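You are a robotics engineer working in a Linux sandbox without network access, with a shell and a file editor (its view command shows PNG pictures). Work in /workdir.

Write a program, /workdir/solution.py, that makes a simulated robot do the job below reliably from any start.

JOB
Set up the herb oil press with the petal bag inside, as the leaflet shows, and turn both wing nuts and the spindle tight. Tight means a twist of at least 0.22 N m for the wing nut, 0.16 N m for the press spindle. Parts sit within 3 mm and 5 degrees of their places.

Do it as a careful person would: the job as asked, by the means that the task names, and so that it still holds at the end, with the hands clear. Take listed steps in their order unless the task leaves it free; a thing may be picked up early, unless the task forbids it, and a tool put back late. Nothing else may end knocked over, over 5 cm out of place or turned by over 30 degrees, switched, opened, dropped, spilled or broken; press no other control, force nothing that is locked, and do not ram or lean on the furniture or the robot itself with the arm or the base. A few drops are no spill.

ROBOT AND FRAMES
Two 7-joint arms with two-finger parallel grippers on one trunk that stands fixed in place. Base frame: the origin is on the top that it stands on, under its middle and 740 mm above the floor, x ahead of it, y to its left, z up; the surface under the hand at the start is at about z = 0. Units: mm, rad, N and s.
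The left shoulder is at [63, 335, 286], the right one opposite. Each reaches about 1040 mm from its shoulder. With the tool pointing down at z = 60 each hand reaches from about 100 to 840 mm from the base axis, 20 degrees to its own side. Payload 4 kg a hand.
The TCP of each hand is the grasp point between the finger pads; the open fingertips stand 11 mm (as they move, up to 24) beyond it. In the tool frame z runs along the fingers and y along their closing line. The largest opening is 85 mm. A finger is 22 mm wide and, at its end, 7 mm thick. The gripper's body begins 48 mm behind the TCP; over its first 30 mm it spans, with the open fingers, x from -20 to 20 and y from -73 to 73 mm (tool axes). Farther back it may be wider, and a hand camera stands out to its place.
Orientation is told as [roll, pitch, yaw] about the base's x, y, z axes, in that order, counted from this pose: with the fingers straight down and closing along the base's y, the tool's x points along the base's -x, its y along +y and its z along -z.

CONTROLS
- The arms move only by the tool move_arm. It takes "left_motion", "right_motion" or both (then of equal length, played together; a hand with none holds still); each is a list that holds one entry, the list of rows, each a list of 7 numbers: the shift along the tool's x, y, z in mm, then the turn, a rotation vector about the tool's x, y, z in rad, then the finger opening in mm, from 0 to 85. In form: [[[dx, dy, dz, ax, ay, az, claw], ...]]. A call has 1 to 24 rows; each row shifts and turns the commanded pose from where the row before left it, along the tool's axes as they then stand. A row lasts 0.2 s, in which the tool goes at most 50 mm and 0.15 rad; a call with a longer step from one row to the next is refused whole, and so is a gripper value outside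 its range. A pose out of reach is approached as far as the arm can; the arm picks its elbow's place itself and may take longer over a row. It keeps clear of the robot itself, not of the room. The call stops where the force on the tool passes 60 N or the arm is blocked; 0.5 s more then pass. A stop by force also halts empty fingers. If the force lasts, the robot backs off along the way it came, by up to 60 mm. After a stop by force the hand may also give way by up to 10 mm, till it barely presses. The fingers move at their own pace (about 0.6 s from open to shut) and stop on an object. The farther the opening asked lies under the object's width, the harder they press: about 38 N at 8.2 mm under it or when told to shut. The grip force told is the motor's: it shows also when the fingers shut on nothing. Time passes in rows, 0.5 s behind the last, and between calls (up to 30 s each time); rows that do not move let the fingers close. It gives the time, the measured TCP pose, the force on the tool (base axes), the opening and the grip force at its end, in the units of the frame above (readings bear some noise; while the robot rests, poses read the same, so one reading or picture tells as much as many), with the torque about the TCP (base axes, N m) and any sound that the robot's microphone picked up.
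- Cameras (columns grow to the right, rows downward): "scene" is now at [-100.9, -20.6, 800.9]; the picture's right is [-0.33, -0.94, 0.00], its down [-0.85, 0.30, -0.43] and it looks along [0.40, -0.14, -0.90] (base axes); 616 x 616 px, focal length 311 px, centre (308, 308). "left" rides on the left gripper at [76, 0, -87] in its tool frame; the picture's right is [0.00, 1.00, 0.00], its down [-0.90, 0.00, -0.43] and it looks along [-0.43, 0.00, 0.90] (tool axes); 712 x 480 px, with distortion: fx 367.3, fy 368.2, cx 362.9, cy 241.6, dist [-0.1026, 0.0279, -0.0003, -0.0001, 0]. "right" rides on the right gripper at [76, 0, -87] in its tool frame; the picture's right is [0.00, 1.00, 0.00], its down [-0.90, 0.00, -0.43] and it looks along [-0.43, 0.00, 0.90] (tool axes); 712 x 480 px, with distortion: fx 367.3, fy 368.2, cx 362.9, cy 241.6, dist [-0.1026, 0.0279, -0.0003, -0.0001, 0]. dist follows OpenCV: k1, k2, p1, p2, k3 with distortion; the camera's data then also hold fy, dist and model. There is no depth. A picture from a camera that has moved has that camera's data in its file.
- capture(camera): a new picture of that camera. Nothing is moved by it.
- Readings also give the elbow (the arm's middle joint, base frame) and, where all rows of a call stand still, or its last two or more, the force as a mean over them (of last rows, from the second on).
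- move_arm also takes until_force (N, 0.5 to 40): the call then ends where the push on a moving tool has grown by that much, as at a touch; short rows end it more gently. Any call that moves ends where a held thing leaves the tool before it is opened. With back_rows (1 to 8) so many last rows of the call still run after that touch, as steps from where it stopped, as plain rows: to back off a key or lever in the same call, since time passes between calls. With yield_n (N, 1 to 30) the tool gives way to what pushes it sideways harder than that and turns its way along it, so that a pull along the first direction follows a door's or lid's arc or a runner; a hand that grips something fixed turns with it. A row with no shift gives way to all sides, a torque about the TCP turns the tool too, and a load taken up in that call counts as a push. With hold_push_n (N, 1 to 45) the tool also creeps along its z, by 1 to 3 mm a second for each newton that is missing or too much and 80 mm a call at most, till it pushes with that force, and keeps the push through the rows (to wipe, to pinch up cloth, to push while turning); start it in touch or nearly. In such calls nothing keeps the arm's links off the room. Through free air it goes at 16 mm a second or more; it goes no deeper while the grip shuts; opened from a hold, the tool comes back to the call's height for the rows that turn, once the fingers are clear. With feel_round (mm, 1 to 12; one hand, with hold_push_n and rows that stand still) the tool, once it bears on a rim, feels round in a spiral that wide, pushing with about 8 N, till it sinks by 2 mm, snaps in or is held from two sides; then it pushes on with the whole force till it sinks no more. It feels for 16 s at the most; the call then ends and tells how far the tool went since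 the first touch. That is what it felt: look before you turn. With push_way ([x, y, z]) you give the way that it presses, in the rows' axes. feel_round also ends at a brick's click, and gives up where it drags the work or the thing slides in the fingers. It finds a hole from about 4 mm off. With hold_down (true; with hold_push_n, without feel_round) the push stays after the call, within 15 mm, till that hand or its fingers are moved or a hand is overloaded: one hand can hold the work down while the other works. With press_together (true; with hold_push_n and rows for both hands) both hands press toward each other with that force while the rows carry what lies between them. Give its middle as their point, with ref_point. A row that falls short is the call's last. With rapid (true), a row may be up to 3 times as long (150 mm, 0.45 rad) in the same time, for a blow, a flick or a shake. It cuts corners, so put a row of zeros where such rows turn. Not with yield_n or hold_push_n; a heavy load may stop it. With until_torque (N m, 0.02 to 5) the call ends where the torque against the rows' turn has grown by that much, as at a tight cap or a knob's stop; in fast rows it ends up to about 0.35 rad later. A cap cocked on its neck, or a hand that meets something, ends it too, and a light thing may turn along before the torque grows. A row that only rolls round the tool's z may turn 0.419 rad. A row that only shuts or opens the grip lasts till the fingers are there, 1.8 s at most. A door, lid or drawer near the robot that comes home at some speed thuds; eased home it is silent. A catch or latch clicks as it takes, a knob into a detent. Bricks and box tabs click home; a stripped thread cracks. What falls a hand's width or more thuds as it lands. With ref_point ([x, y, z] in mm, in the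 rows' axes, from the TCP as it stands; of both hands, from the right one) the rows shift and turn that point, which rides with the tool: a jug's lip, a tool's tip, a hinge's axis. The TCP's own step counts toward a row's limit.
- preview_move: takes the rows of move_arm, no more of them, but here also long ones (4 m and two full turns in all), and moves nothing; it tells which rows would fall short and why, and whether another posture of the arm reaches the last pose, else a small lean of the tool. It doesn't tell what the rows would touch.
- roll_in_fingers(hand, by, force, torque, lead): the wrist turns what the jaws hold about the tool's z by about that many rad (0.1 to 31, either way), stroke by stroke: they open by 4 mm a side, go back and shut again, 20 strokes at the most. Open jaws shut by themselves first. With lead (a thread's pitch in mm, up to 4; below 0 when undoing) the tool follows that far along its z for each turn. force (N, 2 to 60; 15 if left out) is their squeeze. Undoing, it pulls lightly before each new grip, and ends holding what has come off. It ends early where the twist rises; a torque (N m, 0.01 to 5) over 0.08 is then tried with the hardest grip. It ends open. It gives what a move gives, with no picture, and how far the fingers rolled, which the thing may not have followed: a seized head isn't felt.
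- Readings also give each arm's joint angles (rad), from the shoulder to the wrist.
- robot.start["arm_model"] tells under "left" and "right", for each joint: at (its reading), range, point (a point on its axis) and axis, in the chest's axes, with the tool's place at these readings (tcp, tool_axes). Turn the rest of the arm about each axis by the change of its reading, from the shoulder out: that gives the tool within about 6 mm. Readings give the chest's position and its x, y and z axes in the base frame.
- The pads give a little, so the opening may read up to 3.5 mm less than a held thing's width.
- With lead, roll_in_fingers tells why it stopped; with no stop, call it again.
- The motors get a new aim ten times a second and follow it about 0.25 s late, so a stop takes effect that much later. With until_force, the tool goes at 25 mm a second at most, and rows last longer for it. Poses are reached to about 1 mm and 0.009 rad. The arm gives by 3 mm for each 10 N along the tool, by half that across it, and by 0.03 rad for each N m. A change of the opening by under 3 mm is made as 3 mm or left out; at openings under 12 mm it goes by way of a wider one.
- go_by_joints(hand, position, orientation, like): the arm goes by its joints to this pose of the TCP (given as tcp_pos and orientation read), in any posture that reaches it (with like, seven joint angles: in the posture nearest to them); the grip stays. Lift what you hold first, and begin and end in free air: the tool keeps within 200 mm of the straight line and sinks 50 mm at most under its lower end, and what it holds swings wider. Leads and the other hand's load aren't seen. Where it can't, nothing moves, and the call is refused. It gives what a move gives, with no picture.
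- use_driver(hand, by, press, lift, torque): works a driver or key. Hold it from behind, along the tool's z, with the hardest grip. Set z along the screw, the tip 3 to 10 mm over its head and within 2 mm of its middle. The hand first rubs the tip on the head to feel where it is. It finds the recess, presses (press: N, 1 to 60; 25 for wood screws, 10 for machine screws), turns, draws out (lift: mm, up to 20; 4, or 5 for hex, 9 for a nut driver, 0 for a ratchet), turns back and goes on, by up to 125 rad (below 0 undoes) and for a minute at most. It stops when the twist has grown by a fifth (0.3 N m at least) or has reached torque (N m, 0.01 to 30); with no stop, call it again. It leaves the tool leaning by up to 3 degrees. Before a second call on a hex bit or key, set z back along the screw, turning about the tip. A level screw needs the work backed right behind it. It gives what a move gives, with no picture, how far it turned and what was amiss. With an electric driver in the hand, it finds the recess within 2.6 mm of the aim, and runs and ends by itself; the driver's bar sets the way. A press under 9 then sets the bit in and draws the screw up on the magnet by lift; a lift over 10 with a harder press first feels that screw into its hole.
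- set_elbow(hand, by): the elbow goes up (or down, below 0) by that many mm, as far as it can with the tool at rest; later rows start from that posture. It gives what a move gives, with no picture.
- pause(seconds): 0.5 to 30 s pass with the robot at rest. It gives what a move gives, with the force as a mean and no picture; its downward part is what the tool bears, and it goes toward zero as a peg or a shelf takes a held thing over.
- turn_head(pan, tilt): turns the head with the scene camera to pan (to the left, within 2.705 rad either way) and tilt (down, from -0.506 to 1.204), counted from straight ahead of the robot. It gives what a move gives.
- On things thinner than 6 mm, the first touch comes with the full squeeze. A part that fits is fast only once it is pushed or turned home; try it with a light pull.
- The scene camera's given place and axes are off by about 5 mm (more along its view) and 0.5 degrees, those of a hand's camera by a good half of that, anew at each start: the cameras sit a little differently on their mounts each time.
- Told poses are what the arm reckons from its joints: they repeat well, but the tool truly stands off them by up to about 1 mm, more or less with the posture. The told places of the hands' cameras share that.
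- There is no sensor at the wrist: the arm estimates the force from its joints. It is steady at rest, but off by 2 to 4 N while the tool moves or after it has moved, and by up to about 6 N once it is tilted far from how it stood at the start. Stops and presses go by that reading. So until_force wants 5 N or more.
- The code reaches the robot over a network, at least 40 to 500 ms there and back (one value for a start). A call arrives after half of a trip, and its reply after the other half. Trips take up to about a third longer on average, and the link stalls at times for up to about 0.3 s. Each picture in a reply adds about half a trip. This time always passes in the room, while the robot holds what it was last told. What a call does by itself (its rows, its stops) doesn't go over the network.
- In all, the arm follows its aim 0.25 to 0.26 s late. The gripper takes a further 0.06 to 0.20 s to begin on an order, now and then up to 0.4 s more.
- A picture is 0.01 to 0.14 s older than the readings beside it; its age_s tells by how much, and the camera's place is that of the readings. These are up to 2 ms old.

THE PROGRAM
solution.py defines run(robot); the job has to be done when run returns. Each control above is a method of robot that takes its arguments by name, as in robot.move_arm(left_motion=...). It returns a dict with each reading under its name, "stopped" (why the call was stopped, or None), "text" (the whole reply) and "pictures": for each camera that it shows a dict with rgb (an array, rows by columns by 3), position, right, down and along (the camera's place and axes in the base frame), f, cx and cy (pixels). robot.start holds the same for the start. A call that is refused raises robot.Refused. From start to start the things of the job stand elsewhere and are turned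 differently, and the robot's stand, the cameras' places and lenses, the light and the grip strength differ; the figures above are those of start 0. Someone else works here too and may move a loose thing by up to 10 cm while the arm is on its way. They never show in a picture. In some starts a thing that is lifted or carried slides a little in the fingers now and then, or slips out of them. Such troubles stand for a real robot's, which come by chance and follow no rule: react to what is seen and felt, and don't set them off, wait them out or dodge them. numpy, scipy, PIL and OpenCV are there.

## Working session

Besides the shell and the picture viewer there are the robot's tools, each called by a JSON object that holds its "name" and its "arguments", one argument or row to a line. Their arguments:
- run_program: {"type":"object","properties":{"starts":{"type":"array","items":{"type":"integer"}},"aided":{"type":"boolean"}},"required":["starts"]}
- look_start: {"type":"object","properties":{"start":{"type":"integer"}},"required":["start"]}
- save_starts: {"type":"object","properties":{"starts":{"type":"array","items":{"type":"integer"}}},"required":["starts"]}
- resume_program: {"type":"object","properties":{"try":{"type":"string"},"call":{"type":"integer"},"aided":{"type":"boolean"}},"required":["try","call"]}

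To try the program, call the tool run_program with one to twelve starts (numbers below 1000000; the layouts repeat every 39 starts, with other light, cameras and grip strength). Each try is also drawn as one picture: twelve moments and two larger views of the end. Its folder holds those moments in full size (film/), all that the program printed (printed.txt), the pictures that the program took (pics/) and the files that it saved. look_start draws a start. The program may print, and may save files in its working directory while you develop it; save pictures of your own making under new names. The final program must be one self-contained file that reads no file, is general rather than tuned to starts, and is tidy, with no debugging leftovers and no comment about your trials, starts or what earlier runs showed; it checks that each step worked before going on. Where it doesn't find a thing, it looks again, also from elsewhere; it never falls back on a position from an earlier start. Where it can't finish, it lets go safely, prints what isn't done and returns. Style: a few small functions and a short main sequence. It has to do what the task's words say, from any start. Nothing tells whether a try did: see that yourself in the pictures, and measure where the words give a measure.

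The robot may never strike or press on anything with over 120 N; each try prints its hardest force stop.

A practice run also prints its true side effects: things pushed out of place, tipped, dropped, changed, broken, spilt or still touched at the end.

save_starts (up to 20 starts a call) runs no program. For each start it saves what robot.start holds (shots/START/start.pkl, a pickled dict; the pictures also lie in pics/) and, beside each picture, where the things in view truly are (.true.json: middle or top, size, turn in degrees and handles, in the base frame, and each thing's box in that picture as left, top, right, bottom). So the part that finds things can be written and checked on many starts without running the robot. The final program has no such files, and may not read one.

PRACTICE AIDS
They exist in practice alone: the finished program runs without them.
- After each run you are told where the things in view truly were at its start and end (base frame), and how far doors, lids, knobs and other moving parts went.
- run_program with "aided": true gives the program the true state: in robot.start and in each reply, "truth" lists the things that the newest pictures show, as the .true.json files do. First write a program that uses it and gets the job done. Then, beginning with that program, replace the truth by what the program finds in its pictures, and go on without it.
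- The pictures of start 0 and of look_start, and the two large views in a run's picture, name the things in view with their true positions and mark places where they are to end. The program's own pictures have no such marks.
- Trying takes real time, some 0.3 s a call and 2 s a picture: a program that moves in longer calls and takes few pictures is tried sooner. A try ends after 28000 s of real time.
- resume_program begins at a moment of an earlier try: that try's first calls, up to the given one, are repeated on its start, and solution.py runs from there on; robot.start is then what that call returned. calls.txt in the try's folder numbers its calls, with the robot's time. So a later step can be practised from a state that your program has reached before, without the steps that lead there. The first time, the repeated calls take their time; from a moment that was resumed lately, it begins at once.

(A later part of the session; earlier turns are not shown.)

```bash
cd /workdir; cat src/02_arm.py src/04_plan.py
```

```text
# ---------------------------------------------------------------- the arms

UPPER_ARM, FOREARM, HAND_LENGTH = 420.8, 314.3, 309.5
DOWN = pose(turn=np.pi * Y)
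JOINT_LIMITS = np.array([(-2.2, 2.2), (-1.2, 1.6), (0.35, 2.47), (-1.5, 1.5), (0.3, 1.92), (-2.85, 2.85)])
WIDE_OPEN = 85
CAMERA, SIGHT = np.array([76, 0, -87]), np.array([-0.43, 0, 0.9])


def line(a, b, step=45.0, turn_step=0.14):
    """Poses along the straight way from a to b, without a."""
    turn = rotation(inverse(a) @ b)
    count = int(max(1, np.ceil(apart(a, b) / step), np.ceil(np.linalg.norm(turn) / turn_step)))
    return [pose(a[:3, 3] + share * (b[:3, 3] - a[:3, 3]), a[:3, :3] @ pose(turn=share * turn)[:3, :3])
            for share in np.arange(1, count + 1) / count]


class Arm:
    """One arm.  It is planned for as a six-joint arm whose elbow stays up."""

    def __init__(self, robot, name):
        self.robot, self.name = robot, name
        self.shoulder = np.add(robot.start["chest position"], robot.start["arm_model"][name]["point"][1])
        self.side = np.sign(self.shoulder[1])
        self.home = pose((*self.shoulder[:2] + 400 * X[:2], 450), np.pi * Z) @ DOWN
        self.idle = Thing("idle arm", pose(self.shoulder * (1, 1, 0)))
        self.reading, self.opening, self.mount, self.load = robot.start, WIDE_OPEN, pose(), None

    def read(self, what):
        return np.array(self.reading[f"{self.name}_{what}"], float)

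    @property
    def tool(self):
        return pose(self.read("tcp_pos"), Rotation.from_euler("xyz", self.read("orientation")).as_matrix()) @ DOWN

    def joints(self, tools):
        """Swing, shoulder, elbow and three wrist angles for tool poses."""
        wrist = tools[..., :3, 3] - HAND_LENGTH * tools[..., :3, 2] - self.shoulder
        swing = np.arctan2(wrist[..., 1], wrist[..., 0])
        elbow = np.arccos(np.clip(((wrist ** 2).sum(-1) - UPPER_ARM ** 2 - FOREARM ** 2)
                                  / (2 * UPPER_ARM * FOREARM), -1, 1))
        shoulder = (np.arctan2(np.hypot(wrist[..., 0], wrist[..., 1]), wrist[..., 2])
                    - np.arctan2(FOREARM * np.sin(elbow), UPPER_ARM + FOREARM * np.cos(elbow)))
        forearm = Rotation.from_euler("ZY", np.c_[swing.ravel(), (shoulder + elbow).ravel()]).inv().as_matrix()
        rest = forearm.reshape(swing.shape + (3, 3)) @ tools[..., :3, :3] * (-1, -1, 1)
        return np.stack([swing, shoulder, elbow, np.arctan2(rest[..., 1, 2], rest[..., 0, 2]),
                         np.arccos(np.clip(rest[..., 2, 2], -1, 1)), np.arctan2(rest[..., 2, 1], -rest[..., 2, 0])], -1)

    def present_joints(self):
        """The joints of the present pose, with the roll on the side of its range where the wrist truly is."""
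        joints = self.joints(self.tool)
        joints[5] += 2 * np.pi * np.round((self.side * self.read("joint angles")[6] - joints[5]) / (2 * np.pi))
        return joints

    def reaches(self, tools):
        return (self.beyond_limits(tools) < 0).all(-1)

    def beyond_limits(self, tools):
        joints = self.joints(tools)
        return np.maximum(JOINT_LIMITS[:, 0] - joints, joints - JOINT_LIMITS[:, 1])

    def links(self, joints):
        """The elbow's and the wrist's place."""
        def along(angle):
            return np.stack([np.sin(angle) * np.cos(joints[..., 0]), np.sin(angle) * np.sin(joints[..., 0]),
                             np.cos(angle)], -1)
        elbow = self.shoulder + UPPER_ARM * along(joints[..., 1])
        return elbow, elbow + FOREARM * along(joints[..., 1] + joints[..., 2])

    def tool_at(self, joints):
        turn = (Rotation.from_euler("ZY", (joints[0], joints[1] + joints[2]))
                * Rotation.from_euler("ZYZ", joints[3:] + (0, 0, np.pi))).as_matrix()
        return pose(self.links(joints)[1] + HAND_LENGTH * turn[:, 2], turn)

    def swing(self, start, end):
        """Poses along the way on which all joints turn evenly, in steps that fit a row."""
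        fine = np.array([self.tool_at(start + share * (end - start)) for share in np.linspace(0, 1, 21)])
        steps = inverse(fine[:-1]) @ fine[1:]
        rows = np.maximum(np.linalg.norm(steps[:, :3, 3], axis=1) / 45, np.linalg.norm(rotation(steps), axis=1) / 0.135)
        rows = np.r_[0, np.cumsum(rows + 1e-9)]
        shares = np.interp(np.linspace(0, rows[-1], int(rows[-1]) + 2)[1:], rows, np.linspace(0, 1, 21))
        return [self.tool_at(start + share * (end - start)) for share in shares]

    def rows(self, tools):
        tools = np.array([self.tool, *tools])
        steps = inverse(tools[:-1]) @ tools[1:]
        return np.c_[steps[:, :3, 3], rotation(steps), np.full(len(steps), self.opening)].tolist()

    def call(self, control, **arguments):
        try:
            self.reading = getattr(self.robot, control)(**arguments)
        except self.robot.Refused as refusal:
            raise Trouble(f"{control} was refused: {refusal}") from None
        return self.reading["stopped"]

    def move(self, tools, **how):
        """Takes the tool through these poses; gives the reason if that was cut short."""
        tools = [step for a, b in zip([self.tool, *tools], tools) for step in line(a, b, 49, 0.148)]
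        for first in range(0, len(tools), 24):
            stopped = self.call("move_arm", **{f"{self.name}_motion": [self.rows(tools[first:first + 24])]}, **how)
            if stopped:
                return stopped
        return None

    def follow(self, tools):
        """Moves through free air."""
        stopped = self.move(tools)
        if stopped or apart(self.tool, tools[-1]) > 12:
            raise Trouble(f"the {self.name} arm did not get through: {stopped or 'it fell short'}")

    def straight(self, goal, step=30.0):
        self.follow(line(self.tool, goal, step))

    def settle(self, goal, tip=(0, 0, 0)):
        """Brings a point of the tool as near to its place at a goal as the arm can; it moves in whole millimetres."""
        self.straight(goal, 15)
        for _ in range(2):
            off = (moved(goal, [tip]) - moved(self.tool, [tip]))[0]
            if np.abs(off * (1, 1, 0.7)).max() > 0.6:
                self.follow([pose(np.round(off)) @ self.tool])

    def grip(self, opening):
        self.opening = float(np.clip(opening, 0, WIDE_OPEN))
        self.move([self.tool])
        return float(self.read("opening"))

    def roll(self, angle, then=None, **how):
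        """Rolls the tool about its z; the fingers may then be given another opening."""
        count = int(np.ceil(abs(angle) / 0.41))
        rows = [[0, 0, 0, 0, 0, angle / count, self.opening]] * count
        if then is not None:
            self.opening = then
            rows.append([0, 0, 0, 0, 0, 0, then])
        return self.call("move_arm", **{f"{self.name}_motion": [rows]}, **how)

    def feel_down(self):
        """Lets a held thing that has caught on a small ledge feel its way past it, and pushes it gently home."""
        self.move([self.tool] * 3, hold_push_n=8, feel_round=2, push_way=(-self.tool[2, :3]).tolist())

    def look(self):
        picture = self.robot.capture(camera=self.name)["pictures"][self.name]
        return View(picture, self.mount, hand_model(self.tool, self.read("opening")))

    def take_posture(self, tool):
        """Goes to a pose in the posture that the arm is planned for."""
        swing, shoulder, elbow, *wrist = self.joints(tool)
        like = [-self.side * swing, shoulder, 0, elbow, self.side * wrist[0], wrist[1], self.side * wrist[2]]
        self.call("go_by_joints", hand=self.name, position=tool[:3, 3].tolist(), like=[float(angle) for angle in like],
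                  orientation=Rotation.from_matrix((tool @ DOWN)[:3, :3]).as_euler("xyz").tolist())

    def unfold(self):
        """Draws the hand up and in, and brings the arm home."""
        self.move(line(self.tool, raised(self.tool, 40)))
        self.move(line(self.tool, pose((400, np.clip(self.tool[1, 3], -450, 450), 390), self.tool[:3, :3])))
        self.take_posture(self.home)

    def raise_elbow(self, tolerance):
        """Brings the elbow back up if it has wandered to a side."""
        off = np.linalg.norm(self.links(self.joints(self.tool))[0] - self.read("elbow"))
        if off > tolerance:
            self.call("set_elbow", hand=self.name, by=min(float(off), 400))


# ---------------------------------------------------------------- the room, and ways through it

@dataclass
class Room:
    """What is known of the table: its things, its walls, which parts are in the press, and which grasps were tried."""
    things: list
    back: float
    right: float
    left: float
    arms: list = field(default_factory=list)
    fitted: list = field(default_factory=list)
    tried: Counter = field(default_factory=Counter)

    @property
    def base(self):
        return self.all("base")[0]

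    def all(self, *kinds):
        return [thing for thing in self.things if thing.kind in kinds]

    def loose(self, *kinds):
        return [thing for thing in self.all(*kinds) if thing not in self.fitted]

    def obstacles(self, *without):
        return [thing for thing in self.things if thing.kind != "board" and thing not in without]

    def relocate(self, thing, frame):
        """Gives a thing another pose; the base takes the fitted parts along."""
        for part in self.fitted if thing is self.base else ():
            part.pose = frame @ inverse(thing.pose) @ part.pose
        thing.pose = frame

    def ground(self, points, margin=0.0):
        """The height of the table or board under points, with the boards grown by a margin."""
        height = np.zeros(np.shape(points)[:-1])
        for board in self.all("board"):
            local = (points - board.pose[:3, 3]) @ board.pose[:3, :3]
            height[(np.abs(local[..., :2]) < board.corners.max(0)[:2] + margin).all(-1)] = BOARD_TOP
        return height

    def to_walls(self, points):
        return np.minimum(self.back - points[..., 0], np.minimum(points[..., 1] - self.right, self.left - points[..., 1]))

    def gaps(self, arm, tools, spheres, without=None):
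        """For each tool pose, the gap of the spheres and the forearm to the things, and to the ground."""
        elbow, wrist = arm.links(arm.joints(tools))
        forearm = np.stack([wrist + share * (elbow - wrist) for share in (0.15, 0.35, 0.6, 1)], -2)
        points = np.concatenate([moved(tools, spheres[:, :3]), forearm], -2)
        radii = np.r_[spheres[:, 3], 48, 48, 48, 72]
        things = self.obstacles(without) + [other.idle for other in self.arms if other is not arm]
        gap = (np.minimum(distance(things, points, 100.0), self.to_walls(points)) - radii).min(-1)
        return np.minimum(gap, 25), (points[..., 2] - radii - self.ground(points, 3)).min(-1)

    def way(self, arm, goal):
        """Poses from the arm's tool to a goal: directly, or by the lowest detour upward that is clear."""
        spheres, carried = hand_spheres(arm.opening), arm.load and arm.load.thing
        if carried:
            spheres = np.r_[spheres, np.pad(moved(inverse(arm.load.grasp), carried.skin()), ((0, 0), (0, 1)))]
        ends = np.array([arm.tool, goal])
        at_ends = np.min(self.gaps(arm, ends, spheres, carried), 0) - 1.5
        lowest = max(int(ends[:, 2, 3].min()) - 1, 140 * (apart(*ends) > 150))
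        narrow_ways, tops = [], ends.copy()
        for height in range(lowest, 600, 30):
            higher = np.array([raised(tool, max(0, height - tool[2, 3])) for tool in ends])
            in_range = (arm.beyond_limits(higher) < np.maximum(arm.beyond_limits(ends), 0) + 0.04)[:, 1:5].all(1)
            start, end = tops = np.where(in_range[:, None, None], higher, tops)
            first = arm.joints(start)
            first[5] += 2 * np.pi * np.round((arm.present_joints()[5] - first[5]) / (2 * np.pi))
            up = [*line(ends[0], start), start] if start[2, 3] > ends[0, 2, 3] else []
            down = [end, *line(end, goal)] if end[2, 3] > goal[2, 3] else []
            tools = up + arm.swing(first, arm.joints(end)) + down
            fine = np.array([step for a, b in zip([arm.tool] + tools, tools) for step in line(a, b, 9, 0.05)])
            from_ends = np.linalg.norm(fine[:, None, :3, 3] - ends[:, :3, 3], axis=-1)
            gaps = np.minimum(*self.gaps(arm, fine, spheres, carried))
            narrow = gaps[gaps < np.minimum(20, (at_ends + 0.15 * from_ends).min(1))]
            if not narrow.size:
                return tools
            if narrow.min() >= min(0, 2 * at_ends[0]):
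                narrow_ways.append((np.exp(-narrow / 4).sum() + height / 1000, tools))
        if not narrow_ways:
            raise Trouble(f"the {arm.name} arm has no clear way")
        return min(narrow_ways, key=lambda way: way[0])[1]

    def travel(self, arm, goal):
        """Follows the way to a goal.  The elbow wanders as the hand turns, so near a wall it is set right every few rows."""
        tools = self.way(arm, goal)
        while tools:
            slack = self.to_walls(arm.links(arm.joints(np.array(tools)))[0]).min() - 125
            arm.raise_elbow(np.clip(slack / 2, 35, 70))
            count = int(max(slack / 12, 6))
            count += 2 * (len(tools) <= count + 2)
            arm.follow(tools[:count])
            tools = tools[count:]

    def clear_above(self, arm):
        """A pose well above the things that an arm can go to from where it is."""
        above = raised(arm.tool, max(1, 330 - arm.tool[2, 3]))
        return above if arm.reaches(above) or not arm.reaches(arm.tool) else arm.home

    def go(self, arm, goal):
        """Takes an arm to a pose, once the other one is home.  A free arm that is twisted is first set straight."""
        for other in self.arms:
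            if not other.load and abs(other.read("joint angles")[2]) > 0.9:
                self.travel(other, self.clear_above(other))
                other.take_posture(other.home)
            if other is not arm and apart(other.tool, other.home) > 30:
                self.travel(other, other.home)
        self.travel(arm, goal)


APPROACH, HOVER = 45, 30


def nearest_arm(room, point):
    return min(room.arms, key=lambda arm: np.linalg.norm(point - arm.shoulder))


def crowding(gap):
    """The cost of a narrow gap."""
    return np.where(gap < 1.5, np.inf, 8 * np.clip(1 - gap / 10, 0, 1) ** 2)


BULK = np.array([sphere for sphere in hand_spheres(40) if sphere[3] > 15])


def effort(room, arm, tools, joints, without):
    """The cost of turning the arm from these joints to tool poses; infinite where it does not reach or its bulk has no room."""
    reached = arm.joints(tools)
    costs = np.abs(reached - joints) @ (1, 0.3, 0.3, 0.3, 0.3, 0.4) + 3 * lean(tools) ** 2
    costs += np.maximum(-arm.side * tools[:, 1, 3] - 60, 0) / 40
    outward = arm.side * (arm.links(reached)[0] - arm.shoulder)[:, 1]
    costs += np.maximum(outward - max(room.to_walls(arm.shoulder) - 200, 0), 0) / 20
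    costs[~arm.reaches(tools) | ~arm.reaches(backed(tools, APPROACH)) | (tools[:, 2, 2] > -0.3)] = np.inf
    near = np.isfinite(costs)
    if near.any():
        costs[near] += crowding(np.min(room.gaps(arm, np.array([tools[near], backed(tools[near], APPROACH)]), BULK, without), (0, 1)) / 2) / 2
    return costs


def backed(tools, by):
    return tools @ pose(-by * Z)


def viewpoint(room, arm, thing, earlier):
    """A tool pose whose camera sees a thing from near by, and from another side than the earlier views."""
    tilts = [np.zeros(3), *np.pad(polygon(0.35, 6), ((0, 0), (0, 1)))]
    tools = np.array([pose(thing.middle, tilt) @ pose(turn=yaw * Z) @ DOWN @ pose(-(CAMERA + far * SIGHT))
                      for tilt, yaw, far in product(tilts, np.arange(16) * np.pi / 8, (150, 190, 240, 300))])
    eyes = moved(tools, [CAMERA])[:, 0]
    costs = 0.6 * effort(room, arm, tools, arm.present_joints(), None)
    costs += np.abs(np.linalg.norm(eyes - thing.middle, axis=1) - 110 - 1.8 * thing.radius) / 50
    for view in earlier:
        costs += 8 * np.clip(1 - np.arccos(np.clip(unit(eyes - thing.middle) @ unit(view.eye - thing.middle), -1, 1)) / 0.8, 0, 1)
    order = [i for i in np.argsort(costs)[:200] if np.isfinite(costs[i])]
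    gaps = np.minimum(*room.gaps(arm, tools[order], hand_spheres(WIDE_OPEN))) if order else []
    points = moved(thing.pose, thing.skin()[::5])
    rated = [(costs[i] + 6 * np.any([other.hides(points, eyes[i]) for other in room.obstacles(thing)], 0).mean(), i)
             for i in [i for i, gap in zip(order, gaps) if gap > 20][:40]]
    if not rated:
        raise Trouble(f"the {arm.name} hand cannot get a look at the {thing.kind}")
    return tools[min(rated)[1]]


# ---------------------------------------------------------------- grasps

@dataclass
class Hold:
    """Where the pads may take a part: how wide it is there, and between which heights on the axis of the hold's frame."""
    width: float
    low: float
    high: float
    steepest: float           # the largest angle of the tool to the axis with which the part is fitted; below 0: none
    bearings: tuple = ()      # the closing line's angles about the axis; any angle if there are none
    skew: float = 0.0         # how far the closing line may stray from them
    squeeze: float = 10.0     # how far under the width the fingers are told to go
    aside: float = 0.0        # how far from the axis the pads meet, along the closing line
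    frame: np.ndarray = field(default_factory=pose)


ALONG, ACROSS = (0, np.pi), (np.pi / 2, -np.pi / 2)


def endwise(length, radius, squeeze=10):
    """Holds of a lying part by its two ends; they only serve to shift it."""
    return [Hold(length, -radius, radius, -1, ACROSS, squeeze=squeeze, frame=pose(length / 2 * Z, turn * X)) for turn in ACROSS]


HOLDS = {
    "dish": [Hold(4.5, 9, 26, 0.3, aside=42.8)],
    "cylinder": [Hold(58, 30, 64, 0.55)],
    "bag": [Hold(45, 21, 33, 0.3, squeeze=5), *endwise(35, 15, 5)],
    "piston": [Hold(20, 24, 46, 0.55)],
    "sleeve": [Hold(18, 15, 50, 0.55), *endwise(50, 7)],
    "crossbar": [*(Hold(30, 1, 14, 0.3, ACROSS, frame=pose(along * X)) for along in (0, -30, 30)),
                 *(Hold(32, 1, 14, -1, ACROSS, squeeze=12, frame=pose(7 * Z, cant * X) @ pose(-7 * Z)) for cant in (-0.25, 0.25)),
                 *(replace(hold, low=4) for hold in endwise(14, 15))],
    "nut": [Hold(18, 2, 12, 0.55, ACROSS), Hold(41.5, 9, 20.6, -1, ALONG, skew=0.4), *endwise(18, 4)],
    "spindle": [Hold(45, 64, 82, 0), Hold(12, 30, 54, -1)],
}
REVERSIBLE = ("cylinder", "bag", "sleeve", "crossbar")


@dataclass
class Load:
    """A planned or present grasp.  The thing is picked up at `origin`; `grasp` is the tool's pose in its frame."""
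    arm: Arm
    thing: Thing
    hold: Hold
    origin: np.ndarray
    grasp: np.ndarray
    opening: float


def turned_over(thing):
    return thing.pose @ pose(thing.corners[:, 2].max() * Z, np.pi * X)


def level_bearing(frame):
    """The angle about a leaning frame's z axis of the direction across it that is level."""
    return np.arctan2(frame[2, 0], -frame[2, 1]) if lean(frame) > 0.1 else 0.0


def bearings_for(frame, hold):
    """The closing line's angles about a hold's axis, and by how much each strays from the hold's own."""
    level = level_bearing(frame)
    if not hold.bearings:
        lying = np.add.outer(ALONG, (0, -0.3, 0.3)).ravel()
        return [(level + angle, 0) for angle in (lying if lean(frame) > 0.9 else np.arange(16) * np.pi / 8)]
    to_level = np.clip(np.arctan(np.tan(level - hold.bearings[0])), -hold.skew, hold.skew) * (lean(frame) > 0.9)
    return [(angle + stray, stray) for angle in hold.bearings for stray in {0, to_level / 2, to_level}]


def hovering(room, thing, frame):
    """By how much a resting thing seems to be above the ground; its height in the pictures is off by about that."""
    skin = moved(frame, thing.skin())
    return np.clip((skin[:, 2] - room.ground(skin, -1)).min(), -2.5, 2.5)


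def grasps(room, thing, origin, hold, steepest):
    """Tool poses at a hold, none deeper than the ground allows, and a cost for each that grows as the pads cover less."""
    frame, tip, length = origin @ hold.frame, fingertip(hold.width), hold.high - hold.low
    pitches = [pitch for pitch in np.radians(np.arange(-180, 180, 7.5)) if abs(pitch) < steepest]
    local = np.array([pose((0, hold.aside, height), pitch * Y) @ DOWN @ pose((depth - tip) * Z) for pitch in pitches
                      for height in np.arange(hold.low - 8 * abs(np.sin(pitch)) - 1, hold.high + 3, 3)
                      for depth in (0, 5, 10)[:1 + 2 * int(abs(pitch) > 0.2)]])
    bearings, strays = np.transpose(bearings_for(frame, hold))
    tools = frame @ np.array([pose(turn=(bearing - np.pi / 2) * Z) for bearing in bearings])[:, None] @ local
    tips = moved(tools, grid((-11, 11), np.outer((-1, 1), hold.width / 2 + np.array([0, 5, 10.5])).ravel(), [tip]))
    sunk = np.maximum(room.ground(tips, 3) + hovering(room, thing, origin) + 0.3 - tips[..., 2], 0).max(-1)
    tools[..., :3, 3] -= tools[..., :3, 2] * (sunk / np.maximum(-tools[..., 2, 2], 0.2))[..., None]
    contacts = moved(inverse(tools) @ frame, np.linspace(hold.low, hold.high, 12)[:, None] * Z) - tip * Z

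    def covered(inset):
        """The length of the hold that each pad covers; at an askew hold one side lies deeper than the other."""
        offsets = np.maximum(hold.width / 2 * np.abs(np.sin(strays)) + inset * (hold.skew > 0), 0)[:, None, None, None] * local[:, None, 0, :3]
        return [length * ((np.abs(side[..., 0]) < 10.5) & (np.abs(side[..., 2] + 17) < 16.5)).mean(-1)
                for side in (contacts + offsets, contacts - offsets)]

    costs = (4 * (1 - np.minimum(np.mean(covered(1), 0), 28) / min(length, 28)) + np.abs(contacts[..., 0].mean(-1)) / 20
             + np.maximum(-contacts[..., 2].max(-1) - 3, 0) / 5 + np.abs(strays)[:, None] + 0.3 * (sunk > 0) + 3 * np.abs(tools[..., 2, 1]))
    good = (np.min(covered(-1.5), 0) > 2.5) & (np.max(covered(-1.5), 0) >= 6)
    return tools[good], costs[good]


def attitude_for(thing, frame, purpose):
    """How a thing from a frame is put down: on its foot, unless it does not stand and is only shifted."""
    if purpose != "shift" or frame[2, 2] > 0.6:
        return np.eye(3)
    tilt = {"spindle": 1.25, "crossbar": 0.9}.get(thing.kind, np.pi / 2)      # so tilted, the crossbar tips over flat
    tilt = max(tilt, np.arccos(max(frame[2, 2], -1)) - 0.95)
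    return (pose(turn=-tilt * X) @ pose(turn=-level_bearing(frame) * Z))[:3, :3]


def reachable_grasps(room, arm, thing, hold, origin, purpose):
    """Grasps that serve a purpose ("fit", "stand" or "shift") as (cost, load), the best first."""
    steepest = {"fit": hold.steepest + 0.01, "stand": 1.2 * hold.frame[2, 2], "shift": np.pi}[purpose]
    if steepest < 0.005:
        return []
    tools, costs = grasps(room, thing, origin, hold, steepest)
    up = origin[:3, :3] @ attitude_for(thing, origin, purpose)[2]
    steep = np.arccos(np.clip(-tools[:, :3, 2] @ up, -1, 1))
    costs = costs + effort(room, arm, tools, arm.present_joints(), thing) + steep + 2 * steep ** 2 + 3 * np.abs(tools[:, :3, 1] @ up)
    costs += np.abs(hold.frame[0, 3]) / 20 + 2 * (1 - hold.frame[2, 2]) + 2 * room.tried[arm, hold.width, purpose]
    usable = np.isfinite(costs) & arm.reaches(raised(tools, APPROACH))
    return [(costs[i], Load(arm, thing, hold, origin, inverse(origin) @ tools[i], 0)) for i in np.argsort(costs) if usable[i]][:1200]


def clearance_costs(room, loads, gap):
    """The cost of bringing the fingers, opened by a gap more than is needed, to grasps of one kind."""
    arm, thing, spheres = loads[0].arm, loads[0].thing, hand_spheres(min(WIDE_OPEN, loads[0].hold.width + gap))
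    tools = np.array([load.origin @ load.grasp for load in loads])
    sweep = np.array([backed(tools, by) for by in (0, 8, 18, 30, APPROACH)])
    clear, above = room.gaps(arm, sweep, spheres, thing)
    own = (thing.distance(moved(sweep, spheres[:, :3]), 50.0) - spheres[:, 3]).min((0, 2))
    grounded = above.min(0) < hovering(room, thing, loads[0].origin) - 0.3
    return crowding(clear.min(0)) + crowding(2.5 * own) + crowding(above[-1]) + np.where(grounded, np.inf, (16 - gap) / 8)


def pick_options(room, thing, purpose):
    """The clear grasps of a thing as (cost, load), the best first, and only a few for each way that the tool points."""
    either_end = thing.kind in REVERSIBLE and lean(thing.pose) > 0.6 and purpose != "shift"
    frames = [thing.pose, turned_over(thing)] if either_end else [thing.pose]
    options = []
    for arm, hold, frame in product(room.arms, HOLDS[thing.kind], frames):
        waiting, clear = reachable_grasps(room, arm, thing, hold, frame, purpose), []
        for first in range(0, len(waiting), 100):
            batch = waiting[first:first + 100]
            if len(clear) > 60 or batch[0][0] > 5 + min([cost for cost, _ in options + clear], default=np.inf):
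                break
            extras = np.array([clearance_costs(room, [load for _, load in batch], gap) for gap in (16, 8)])
            clear += [(cost + extra.min(), replace(load, opening=min(WIDE_OPEN, hold.width + (16, 8)[extra.argmin()])))
                      for (cost, load), extra in zip(batch, extras.T) if np.isfinite(extra.min())]
        options += clear
    return sorted(options, key=lambda option: option[0])


def best_place(room, load, places, costs, rise):
    """Of poses for a held thing, the one that the arm lowers it to best from `rise` above, as (cost, pose)."""
    arm, tools = load.arm, places @ load.grasp
    costs = costs + effort(room, arm, tools, arm.joints(load.origin @ load.grasp), load.thing)
    if load.thing.kind == "spindle" and load.hold.steepest == 0:      # the wrist has to roll on to start the thread
        costs = costs + 4 * np.maximum(arm.joints(tools)[:, 5] - 0.8, 0)
    free = np.isfinite(costs) & arm.reaches(raised(tools, rise))
    order = [i for i in np.argsort(costs) if free[i]][:30]
    if not order:
        return np.inf, None
    down = np.array([raised(tools[order], by) for by in np.linspace(0, rise, 5)])
    away = np.array([backed(tools[order], by) for by in (0, 15, APPROACH)])
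    clear, above = np.min([np.min(room.gaps(arm, sweep, hand_spheres(load.hold.width + gap), load.thing), 1)
                           for sweep, gap in ((down, 0), (away, 10))], 0)
    total = costs[order] + crowding(clear) + np.where(above > -2, 0, np.inf)
    return total.min(), places[order[total.argmin()]]


def best_plan(room, thing, purpose, places, costs, rise):
    """The cheapest way to take a thing to one of some poses, as (cost, load, pose)."""
    best, tried = (np.inf, None, None), Counter()
    for cost, load in pick_options(room, thing, purpose):
        sort = load.arm.name, load.hold.width, round(load.grasp[2, 2], 2), round(load.grasp[2, 0], 1), round(load.grasp[2, 3] / 2)
        tried[sort] += 1
        if cost > best[0] or len(tried) > 60:
            break
        if tried[sort] <= 2:
            more, place = best_place(room, load, places, costs, rise)
            best = min(best, (cost + more, load, place), key=lambda plan: plan[0])
    return best


def spins(frame, count=24):
    return np.array([frame @ pose(turn=angle * Z) for angle in np.arange(count) * 2 * np.pi / count])


def handiness(room, thing, places):
    """The cost of taking a thing from these poses with the tool halfway between its axis and the vertical."""
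    down = -unit(places[:, :3, 2] + Z)
    tools, costs = np.tile(pose(), (len(places), 1, 1)), []
    for arm, way in product(room.arms, (1, -1)):
        side = way * unit(np.cross(down, places[:, :3, 2] + 1e-3 * X))
        tools[:, :3] = np.stack([np.cross(side, down), side, down, moved(places, [thing.centre])[:, 0] - 10 * down], -1)
        costs.append(effort(room, arm, tools, arm.joints(arm.home), thing))
    return np.min(costs, 0)


def free_places(room, thing, attitude):
    """Poses of a thing in an attitude, at any heading, on level ground with room about it; and their costs."""
    spots = grid(np.arange(150, room.back - 150, 30), np.arange(room.right + 160, room.left - 160, 30), [0])
    spots[:, 2] = room.ground(spots, thing.radius + 8)
    space = distance(room.obstacles(thing), spots + 8 * Z, 150.0) - thing.radius
    costs = (np.linalg.norm(spots - thing.middle, axis=1) + np.linalg.norm(spots - room.base.middle, axis=1)) / 400
    costs += np.clip(3.5 - room.to_walls(spots) / 70, 0, 2)
    costs += 3 * np.clip(1 - space / 70, 0, 1) + handiness(room, thing, np.array([pose(spot) for spot in spots]))
    costs[(space < 20) | (spots[:, 2] != room.ground(spots, -thing.radius - 8))] = np.inf
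    resting, chosen = pose(turn=attitude) @ pose(-thing.centre), []
    for i in np.argsort(costs):
        if len(chosen) < 10 and all(np.linalg.norm(spots[i] - spots[j]) > 50 for j in chosen):
            chosen.append(i)
    places = np.vstack([spins(pose(spots[i] - moved(resting, thing.corners)[:, 2].min() * Z)) @ resting for i in chosen])
    return places, np.repeat(costs[chosen], 24) + handiness(room, thing, places)
```

```bash
cd /workdir; cat src/05_job.py
```

```text
# ---------------------------------------------------------------- finding things

def views_round(room, arm, centre, height, aside, rolls):
    """Pictures from above a place, with the hand rolled to several sides of it."""
    heading, views = np.arctan2(*(centre - arm.shoulder)[1::-1]) + np.pi, []
    arm.opening = WIDE_OPEN
    for roll in rolls:
        tool = pose((*centre[:2], height), (heading + roll) * Z) @ DOWN @ pose(aside * X)
        if arm.reaches(tool) and np.min(room.gaps(arm, tool, hand_spheres(WIDE_OPEN))) > 15:
            room.go(arm, tool)
            views.append(arm.look())
    return views


def overview(room, centre):
    return views_round(room, nearest_arm(room, centre), centre, 313, 60, (-2.1, 0, 2.1))


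def head_view(robot, pan=0.0):
    robot.turn_head(pan=pan, tilt=1.1)
    return View(robot.capture(camera="scene")["pictures"]["scene"])


def get_ready(robot, arms):
    """Finds the table, the base and the boards, and how the hands' cameras truly sit; then the parts."""
    for arm in arms:
        arm.unfold()
    for pan in (0.0, 0.3, -0.3):
        room = read_scene(head_view(robot, pan))
        room.arms, first_guess, views = arms, room.base.pose, []
        room.things += [Thing("column", pose((*place[:2], 0))) for place in (0 * Z, *(arm.shoulder for arm in arms))]
        for arm, board in zip(arms, sorted(room.all("board"), key=lambda board: -board.middle[1])):
            views += overview(room, board.middle + 50 * X)
            if not calibrate(views_round(room, arm, room.base.middle, 200, 0, (2.25, 0.75, -0.75, -2.25)), room.base):
                break
        else:
            for thing in room.all("board", "leaflet"):
                thing.pose = pose((room.base.pose - first_guess)[:3, 3]) @ thing.pose
            find_fixtures(views, room)
            find_walls(views, room)
            identify(room, views)
            return room
    raise Trouble("the press base was not found")


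def find_base(room):
    """Makes sure of the base's place, and looks for it with the head if it is not there."""
    for span in (12, 30):
        arm = nearest_arm(room, room.base.middle)
        views = views_round(room, arm, room.base.middle, 260, 0, (-1.2, 1.2))
        base = refit(room.base, views, room, span)
        if support(base, views, room.obstacles(room.base)) > 0.55:
            return room.relocate(room.base, base.pose)
        room.go(arm, arm.home)
        seen = read_scene(head_view(arm.robot)).base.pose
        room.relocate(room.base, max(spins(seen, 2), key=lambda frame: frame[:3, 0] @ room.base.pose[:3, 0]))
    raise Trouble("the press base is not to be found any more")


def look_again(room, kind, hints):
    """Looks for parts that are not where they were: about the hints and the boards, then all over the table."""
    inside = np.array([(220, room.right + 200, 0), (room.back - 220, room.left - 200, 0)])
    rounds = [[*hints, *(board.middle + 50 * X for board in room.all("board"))],
              [room.base.middle], grid(inside[:, 0], np.linspace(*inside[:, 1], 4), [0])]
    views = []
    for centres in rounds:
        for centre in sorted(np.clip(centres, *inside), key=lambda centre: -centre[1]):
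            views += overview(room, centre)
        for thing in room.loose(*PARTS):
            near = nearest_views(views, thing.middle, room)
            if not (near and convincing(refit(thing, near, room, 3), near, room, 1, thing)):
                room.things.remove(thing)
        identify(room, views)
        if room.loose(kind):
            return
    raise Trouble(f"no {kind} is to be seen")


def inspect(room, arm, thing):
    """Looks at a thing from two sides and fits it closely."""
    views, arm.opening = [], WIDE_OPEN
    for _ in range(2):
        room.go(arm, viewpoint(room, arm, thing, views))
        views.append(arm.look())
    frame = fit_closely(thing, views, room) if thing.kind in PARTS else refit(thing, views, room, 6, UPRIGHT).pose
    if not convincing(thing.at(frame), views, room, 0.85, thing):
        raise Trouble(f"the {thing.kind} is not where it was")
    thing.pose = frame
    return views


# ---------------------------------------------------------------- picking up and putting down

def holding(arm):
    return arm.load is not None and arm.read("opening") > arm.opening + 1.5


def pick(room, load, views):
    arm, thing = load.arm, load.thing
    thing.pose, arm.opening = load.origin, load.opening
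    room.go(arm, backed(thing.pose @ load.grasp, APPROACH))
    last = arm.look()
    if not convincing(refit(thing, [last], room, 3, UPRIGHT), [last], room, 0.7, thing):
        raise Trouble(f"the {thing.kind} has been moved")
    thing.pose = refine(thing, thing.pose, [*views, last], room.obstacles(thing), FREE if lean(thing.pose) > 1e-3 else UPRIGHT)
    goal = ideal = thing.pose @ load.grasp
    if np.min(room.gaps(arm, ideal, BULK, thing)) < 0:
        goal = pose(ideal[:3, 3], arm.tool[:3, :3])
    arm.straight(backed(goal, 25))
    arm.move(line(arm.tool, goal, 5), until_force=8)
    if apart(arm.tool, goal) > 4:
        raise Trouble(f"something is in the way of the {thing.kind}")
    arm.settle(goal)
    width = arm.grip(load.hold.width - load.hold.squeeze)
    if abs(width - load.hold.width) > 3 + load.hold.width / 25 + 4 * (load.hold.steepest < 0) or width < arm.opening + 1.5:
        raise Trouble(f"the fingers did not get the {thing.kind}")
    off = inverse(ideal) @ arm.tool      # the pads bring the thing into line, all but along and about their faces
    arm.load = replace(load, origin=thing.pose, grasp=load.grasp @ pose(off[:3, 3] * (1, 0, 1), rotation(off) * Y), opening=width)
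    arm.straight(raised(arm.tool, APPROACH), 12)


def check_grasp(room, arm, view):
    """Sees whether the held thing has slid or tilted between the pads, and corrects the grasp."""
    load, tool = arm.load, arm.tool
    if not holding(arm):
        raise Trouble(f"the {load.thing.kind} has slipped out of the fingers")
    thing, others, pads = load.thing, room.obstacles(load.thing), tool @ pose((fingertip(load.opening) - 10) * Z)
    thing.pose = tool @ inverse(load.grasp)
    slides = grid(np.arange(-12, 13, 1.5), [0], np.arange(-6, 25, 1.5)) @ tool[:3, :3].T
    across = tool[:3, 1]      # an offset this way is the camera's own error: it is fitted, but not believed
    freedom = np.array([(*across, 0, 0, 0), (*tool[:3, 0], 0, 0, 0), (*tool[:3, 2], 0, 0, 0), (0, 0, 0, *across)])
    fits = [best_fit(thing, [(0, thing.pose)], [view], others, freedom[:1])]
    for tilts, twists in (([0], freedom[:3]), (np.linspace(-1.1, 1.1, 23), freedom)):
        turns = np.array([pads @ pose(turn=tilt * Y) @ inverse(pads) @ fits[0].pose for tilt in tilts])
        guesses = [(0, fits[0].pose), *best_frames(thing, turns, slides, [view], others, 1, 4)]
        fits.append(best_fit(thing, guesses, [view], others, twists))
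    kept, slid, tilted = fits
    has_tilted = (np.linalg.norm(rotation(inverse(thing.pose) @ tilted.pose)) > 0.17
                  and all(clearly_better(tilted, fit, view, others) for fit in (kept, slid)))
    if has_tilted or clearly_better(slid, kept, view, others):
        fit = tilted if has_tilted else slid
        thing.pose = pose((thing.middle - fit.middle) @ across * across) @ fit.pose
        load.grasp = inverse(thing.pose) @ tool
    if has_tilted:
        raise Trouble(f"the {thing.kind} has tilted in the fingers")


def probes(tool):
    """Offsets at which a mouth is sought.  They reach farther along the pads' faces, most of all in a slanted grasp."""
    lattice = grid(np.arange(-4, 5), np.arange(-2, 3)) @ [(1.7, 0), (0.85, 1.5)]
    nearest = np.argsort(np.linalg.norm(lattice / (3 if lean(tool) > 0.2 else 1.4, 1), axis=1))
    across = unit(tool[:3, 1] * (1, 1, 0))
    return lattice[[nearest[0], *nearest[:15]]] @ [np.cross(across, Z), across]


def sink(arm, goal, step):
    """Goes straight down to a goal till the held thing bears on something; tells how far above the goal that is."""
    above = raised(goal, arm.tool[2, 3] - goal[2, 3] + 1)
    arm.move([above] * (apart(above, arm.tool) > 1.3) + line(above, goal, step), until_force=6)
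    if not holding(arm):
        raise Trouble(f"the {arm.load.thing.kind} has slipped out of the fingers")
    return arm.tool[2, 3] - goal[2, 3]


def lower(room, arm, place, mouth):
    """Lowers the held thing till it rests; where it catches at the mouth that lies above the place, tries round about."""
    load = arm.load
    near_enough, beyond = (max(2.5, mouth / 3), 4) if mouth else (5, 15)
    for probe in probes(place @ load.grasp) if mouth else [0 * Z] * 3:
        goal = pose(probe) @ place @ load.grasp
        arm.straight(raised(goal, max(arm.tool[2, 3] - goal[2, 3], mouth + 4)), 15)
        if sink(arm, raised(goal, mouth + 4), 5) < 2.5:
            arm.settle(raised(goal, mouth + 4), inverse(load.grasp)[:3, 3])
            if near_enough < sink(arm, raised(goal, -beyond), 3 + 2 * (mouth > 50)) - beyond < mouth - 4:
                arm.feel_down()
            if arm.tool[2, 3] - goal[2, 3] < near_enough:
                return
        arm.straight(raised(arm.tool, max(goal[2, 3] + mouth - arm.tool[2, 3], 0) + 8), 10)
        check_grasp(room, arm, arm.look())
    raise Trouble(f"the {load.thing.kind} does not go in")


def release(arm):
    load = arm.load
    load.thing.pose, arm.load = arm.tool @ inverse(load.grasp), None
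    arm.grip(load.hold.width + 10)


def withdraw(arm):
    arm.straight(backed(arm.tool, APPROACH), 15)


def set_down(room, arm, place):
    mouth = HOLDER_TOP * (apart(place, room.all("holder")[0].pose) < 8)
    room.go(arm, raised(place @ arm.load.grasp, mouth + HOVER))
    check_grasp(room, arm, arm.look())
    lower(room, arm, place, mouth)
    release(arm)
    withdraw(arm)


def resting_places(room, thing, frame, purpose):
    """Where a thing that lay at a frame may be put down: the poses, their costs, and the height to come from."""
    if (purpose, thing.kind) == ("stand", "spindle"):
        return spins(room.all("holder")[0].pose), 0, HOLDER_TOP + HOVER
    return *free_places(room, thing, attitude_for(thing, frame, purpose)), HOVER


def put_aside(room, arm, failures):
    """Puts the held thing down on free ground: on its foot if that can be done and has not failed."""
    load = arm.load
    load.thing.pose = arm.tool @ inverse(load.grasp)
    arm.straight(raised(arm.tool, max(1, POST_TOP + 25 - moved(load.thing.pose, load.thing.corners)[:, 2].min())), 15)
    for frame, purpose in ((load.origin, "stand"), (load.origin, "shift"), (load.thing.pose, "shift"))[failures:]:
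        cost, place = best_place(room, load, *resting_places(room, load.thing, frame, purpose))
        if np.isfinite(cost):
            return set_down(room, arm, place)


def let_go(room, arm):
    """Frees a hand after a trouble: what it still holds is put aside, or else let go where it comes to rest."""
    for failures in range(3):
        if holding(arm):
            with suppress(Trouble):
                put_aside(room, arm, failures)
    if holding(arm):
        arm.move(line(arm.tool, raised(arm.tool, 25 - arm.tool[2, 3]), 5), until_force=6)
    if arm.load:
        release(arm)
    arm.grip(max(arm.opening, arm.read("opening") + 8))
    arm.move(line(arm.tool, backed(arm.tool, APPROACH * (arm.tool[2, 3] < 200)), 15))


# ---------------------------------------------------------------- the steps of the leaflet

@dataclass
class Step:
    """A part and the heights of its foot: at the end, where it is lowered to, and where it meets what takes it."""
    name: str
    kind: str
    seat: float
    rest: float
    mouth: float
    x: float = 0.0
    pitch: float = 0.0


STEPS = [
    Step("the drip dish into the base's ring", "dish", 12, 12, 16.5),
    Step("the cylinder into the dish", "cylinder", 16, 16, 22),
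    Step("the petal bag into the cylinder", "bag", 22, 68, 80),
    Step("the piston onto the bag", "piston", 58, 58, 80),
    *(Step("a sleeve onto a post", "sleeve", SHOULDER_TOP, SHOULDER_TOP, POST_TOP, x) for x in (POST_X, -POST_X)),
    Step("the crossbar onto the sleeves", "crossbar", 111, 111, POST_TOP),
    *(Step("a wing nut onto a post, tight", "nut", 124.5, 131.5, POST_TOP, x, 1.25) for x in (POST_X, -POST_X)),
    Step("the spindle into the crossbar, tight", "spindle", 104.5, 120.5, 125, 0, 4),
]


def place_for(room, step, height):
    place = room.base.pose @ pose((step.x, 0, height))
    if step.kind == "piston":
        place[:2, 3] = room.all("cylinder")[0].middle[:2]
    return place


def in_press(room, thing, step, highest):
    """Whether a part stands straight on a step's axis, between its seat and a height; the bag has more play."""
    local, play = inverse(place_for(room, step, 0)) @ thing.pose, 3 if step.kind == "bag" else 1
    x, y, z = moved(local, [thing.centre])[0] - thing.centre
    return np.hypot(x, y) < 2 + play and step.seat - 3 < z < highest + 3 and local[2, 2] > np.cos(0.08 * play)


@dataclass
class Move:
    """A part's next move: into the press ("fit"), onto its foot ("stand"), or as it lies to a better place ("shift")."""
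    purpose: str
    cost: float
    load: Load
    place: np.ndarray


DETOURS = {"fit": 0, "stand": 6, "shift": 18}      # about what the moves cost that have to follow


def plan_move(room, thing, step, purpose):
    if all(prism.round for prism in thing.prisms):
        thing.pose = thing.pose @ pose(turn=level_bearing(thing.pose) * Z)
    if purpose == "fit":
        targets = spins(place_for(room, step, step.rest), 2 if thing.kind == "crossbar" else 24), 0, step.mouth - step.rest + HOVER
    else:
        targets = resting_places(room, thing, thing.pose, purpose)
    cost, load, place = best_plan(room, thing, purpose, *targets)
    shifts = sum(count for (*_, tried), count in room.tried.items() if tried == purpose == "shift")
    return Move(purpose, cost + DETOURS[purpose] + 2 * shifts, load, place)


def next_move(room, things, step):
    """The best move for one of these things; if none can be grasped, one that takes a neighbour out of the way."""
    best = Move("", np.inf, None, None)
    for purpose, thing in product(DETOURS, things):
        if best.cost > DETOURS[purpose] + 7:
            best = min(best, plan_move(room, thing, step, purpose), key=lambda move: move.cost)
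    for other in sorted(room.loose(*PARTS), key=lambda other: apart(other.pose, things[0].pose)):
        if not best.load and other not in things and np.linalg.norm(other.middle - things[0].middle) < other.radius + 80:
            best = plan_move(room, other, step, "shift")
    if not best.load:
        raise Trouble(f"the {step.kind} cannot be grasped")
    return best


def sight_base(room, view):
    """Corrects the base's place by a picture from just above it."""
    base = refit(room.base, [view], room, 6, UPRIGHT)
    if not convincing(base, [view], room, 0.85, room.base):
        raise Trouble("the press base has been moved")
    room.relocate(room.base, base.pose)


def confirm(room, arm, thing, step, height):
    """Draws the hand back and sees whether a part stands in the press at a height; if not, finds out how it stands."""
    withdraw(arm)
    place, others = place_for(room, step, height), room.obstacles(thing)
    thing.pose = place @ pose(turn=rotation(inverse(place) @ thing.pose)[2] * Z)
    view = arm.look()
    sight_base(room, view)
    place = place_for(room, step, height)
    guesses = best_frames(thing, spins(place, 36 if step.pitch else 2), grid((-1, 0, 1), (-1, 0, 1), [0]), [view], others, 1, 2)
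    fit = best_fit(thing, guesses, [view], others, FLAT)
    if convincing(fit, [view], room, 0.85, thing) and in_press(room, fit, step, height):
        thing.pose = fit.pose
    else:
        inspect(room, arm, thing)


def start_thread(arm, axis, pitch):
    """Gives a gripped wing nut or spindle a first stroke about its axis, with a light push."""
    grasp = inverse(axis) @ arm.tool
    arm.move([axis @ pose(-(1 + pitch * angle / (2 * np.pi)) * Z, -angle * Z) @ grasp for angle in np.linspace(0, 1.3, 11)],
             until_torque=STROKE_TWIST)


def put_in(room, arm, step, place):
    """Lowers the held part into the press; the spindle's thread is started before it is let go."""
    load, mouth, spin = arm.load, step.mouth - step.rest, inverse(place_for(room, step, step.rest)) @ place
    room.go(arm, raised(place @ load.grasp, mouth + HOVER))
    view = arm.look()
    check_grasp(room, arm, view)
    sight_base(room, view)
    lower(room, arm, place_for(room, step, step.rest) @ spin, mouth)
    if step.kind == "spindle":
        start_thread(arm, arm.tool @ inverse(load.grasp), step.pitch)
    release(arm)
    confirm(room, arm, load.thing, step, step.rest if step.pitch else step.seat)


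def come_down(room, thing, at, headings, opening):
    """Brings the nearer hand straight down to a part in the press, at the heading that suits its wrist."""
    tools = np.array([pose(at, heading * Z) @ DOWN for heading in headings])
    arms = [arm for arm in room.arms if arm.reaches(tools).any()]
    if not arms:
        raise Trouble(f"the {thing.kind} is out of reach")
    arm = min(arms, key=lambda arm: apart(arm.tool, tools[0]))
    tool, arm.opening = tools[np.abs(arm.joints(tools)[:, 5] + 0.7).argmin()], opening
    room.go(arm, backed(tool, 35))
    arm.move(line(arm.tool, tool, 5), until_force=8)
    if apart(arm.tool, tool) > 4:
        raise Trouble(f"something is in the way of the {thing.kind}")
    return arm, tool


def centre_bag(room, bag, step):
    """If the bag has landed off the middle, draws it there with the shut fingertips on its top."""
    for _ in range(3):
        top = place_for(room, step, step.seat + bag.corners[:, 2].max())[:3, 3]
        off = (top - bag.middle) * (1, 1, 0)
        if np.linalg.norm(off) < 1.8 or not in_press(room, bag, step, step.seat):
            return
        clear_of_posts = yaw_of(room.base.pose) + np.pi / 4 + np.arange(4) * np.pi / 2
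        arm, _ = come_down(room, bag, top - off + (fingertip(0) - 1) * Z, clear_of_posts, 0)
        pressed = raised(arm.tool, -1.5)
        arm.follow([pressed, pressed, *line(pressed, pose(off + 1.2 * unit(off)) @ pressed, 1.5)])
        confirm(room, arm, bag, step, step.seat)


def bring(room, step):
    """Makes one move with a part that a step needs."""
    if not room.loose(step.kind):
        raise Trouble(f"no {step.kind} was seen")
    move = next_move(room, room.loose(step.kind), step)
    arm, thing = move.load.arm, move.load.thing
    if (move.purpose, thing.kind) == ("stand", "spindle"):
        inspect(room, arm, room.all("holder")[0])
    views = inspect(room, arm, thing)
    move = next_move(room, [thing], step) if thing.kind == step.kind else plan_move(room, thing, step, "shift")
    if not move.load or move.load.thing is not thing:
        return
    arm = move.load.arm
    room.tried[arm, move.load.hold.width, move.purpose] += 1
    pick(room, move.load, views)
    if move.purpose == "fit":
        put_in(room, arm, step, move.place)
    else:
        set_down(room, arm, move.place)


# ---------------------------------------------------------------- turning tight

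STROKE = (-1.7, 1.6)            # the last joint's angles between which the fingers drive a wing nut
NUT_LOOSE, NUT_CLEAR = 21, 48   # openings: round the hub without pinching it, and clear of the wings
WING_LEVER = 0.043              # m: the twist on a wing nut for each newton with which it presses the fingers apart
STROKE_TWIST, NUT_TWIST, SPINDLE_TWIST = 0.33, 0.42, 0.25      # well above what is asked, since the torque is only estimated


def twist_rises(arm):
    """Goes on in small steps from where a stroke met resistance; tells whether the nut is tight.

    The twist is the mean of two estimates: the rise of the arm's torque, and how hard the wings press the fingers apart.
    """
    torques = []
    for _ in range(20):
        torques.append(arm.read("torque")[2])
        if (torques[-1] - min(torques) + WING_LEVER * arm.read("grasp_force")) / 2 > NUT_TWIST:
            return True
        arm.roll(0.035)
    return False


def turn_nut(arm, hold, pitch):
    """Starts a wing nut in a firm grip, then drives it by its wings, half a turn at a time, till it is tight."""
    if abs(arm.grip(hold.width - hold.squeeze) - hold.width) > 3:
        raise Trouble("the fingers did not get the wing nut's hub")
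    start_thread(arm, arm.tool @ DOWN, pitch)
    arm.grip(NUT_LOOSE)
    for _ in range(24):
        if arm.roll(max(0.05, STROKE[1] - arm.present_joints()[5]), until_torque=STROKE_TWIST) and twist_rises(arm):
            arm.opening = NUT_LOOSE + 13
            return arm.roll(-0.5)
        if arm.present_joints()[5] > STROKE[1] - 0.1:
            arm.opening = NUT_CLEAR
            arm.roll(STROKE[0] - STROKE[1], then=NUT_LOOSE)
    raise Trouble("the wing nut does not get tight")


def turn_spindle(arm, pitch):
    for _ in range(6):
        stopped = arm.call("roll_in_fingers", hand=arm.name, by=12.5, force=10, torque=SPINDLE_TWIST, lead=pitch)
        arm.opening = float(arm.read("opening"))
        if stopped and "torque" in stopped:
            return
        if stopped:
            break
    raise Trouble("the spindle does not get tight")


def tighten(room, thing, step):
    """Takes a started wing nut or spindle between the fingers and turns it tight."""
    hold = HOLDS[thing.kind][0]
    tips = place_for(room, step, 0)[:3, 3] * (1, 1, 0) + (thing.pose[2, 3] + hold.low) * Z
    headings = yaw_of(thing.pose) - np.pi / 2 + np.array(hold.bearings or np.arange(12) * np.pi / 6)
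    arm, tool = come_down(room, thing, tips + fingertip(hold.width) * Z, headings, hold.width + 12)
    arm.settle(tool)
    if thing.kind == "nut":
        turn_nut(arm, hold, step.pitch)
    else:
        turn_spindle(arm, step.pitch)
    confirm(room, arm, thing, step, step.seat)


# ---------------------------------------------------------------- the job

def advance(room, step):
    """Does the next thing that a step needs; tells whether the step is done."""
    highest = step.rest if step.pitch else step.seat
    thing = next((thing for thing in room.loose(step.kind) if in_press(room, thing, step, highest)), None)
    if thing is None:
        bring(room, step)
        return False
    if step.pitch:
        tighten(room, thing, step)
    elif step.kind == "bag":
        centre_bag(room, thing, step)
    if in_press(room, thing, step, step.seat):
        room.fitted.append(thing)
    return thing in room.fitted


def recover(room, step):
    hints = [arm.tool[:3, 3] for arm in room.arms if apart(arm.tool, arm.home) > 30]
    for arm in room.arms:
        let_go(room, arm)
    find_base(room)
    look_again(room, step.kind, hints)


def carry_out(room, step):
    room.tried.clear()
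    troubles = []
    for _ in range(14):
        try:
            if troubles and troubles[-1]:
                recover(room, step)
            if advance(room, step):
                return
            troubles.append(None)
        except Trouble as trouble:
            troubles.append(trouble)
            if sum(map(bool, troubles)) > 6:
                raise
    raise Trouble(f"the {step.kind} does not stay in its place")


def clear_hands(room):
    for arm in room.arms:
        with suppress(Trouble):
            let_go(room, arm)
            room.go(arm, arm.home)


def run(robot):
    room, open_steps = None, list(STEPS)
    try:
        room = get_ready(robot, [Arm(robot, name) for name in ("left", "right")])
        while open_steps:
            carry_out(room, open_steps[0])
            open_steps.pop(0)
        print("The press is set up; both wing nuts and the spindle are tight.")
    except Trouble as trouble:
        print(f"Stopped because {trouble}. Not done: {'; '.join(step.name for step in open_steps)}.")
    if room:
        clear_hands(room)
```

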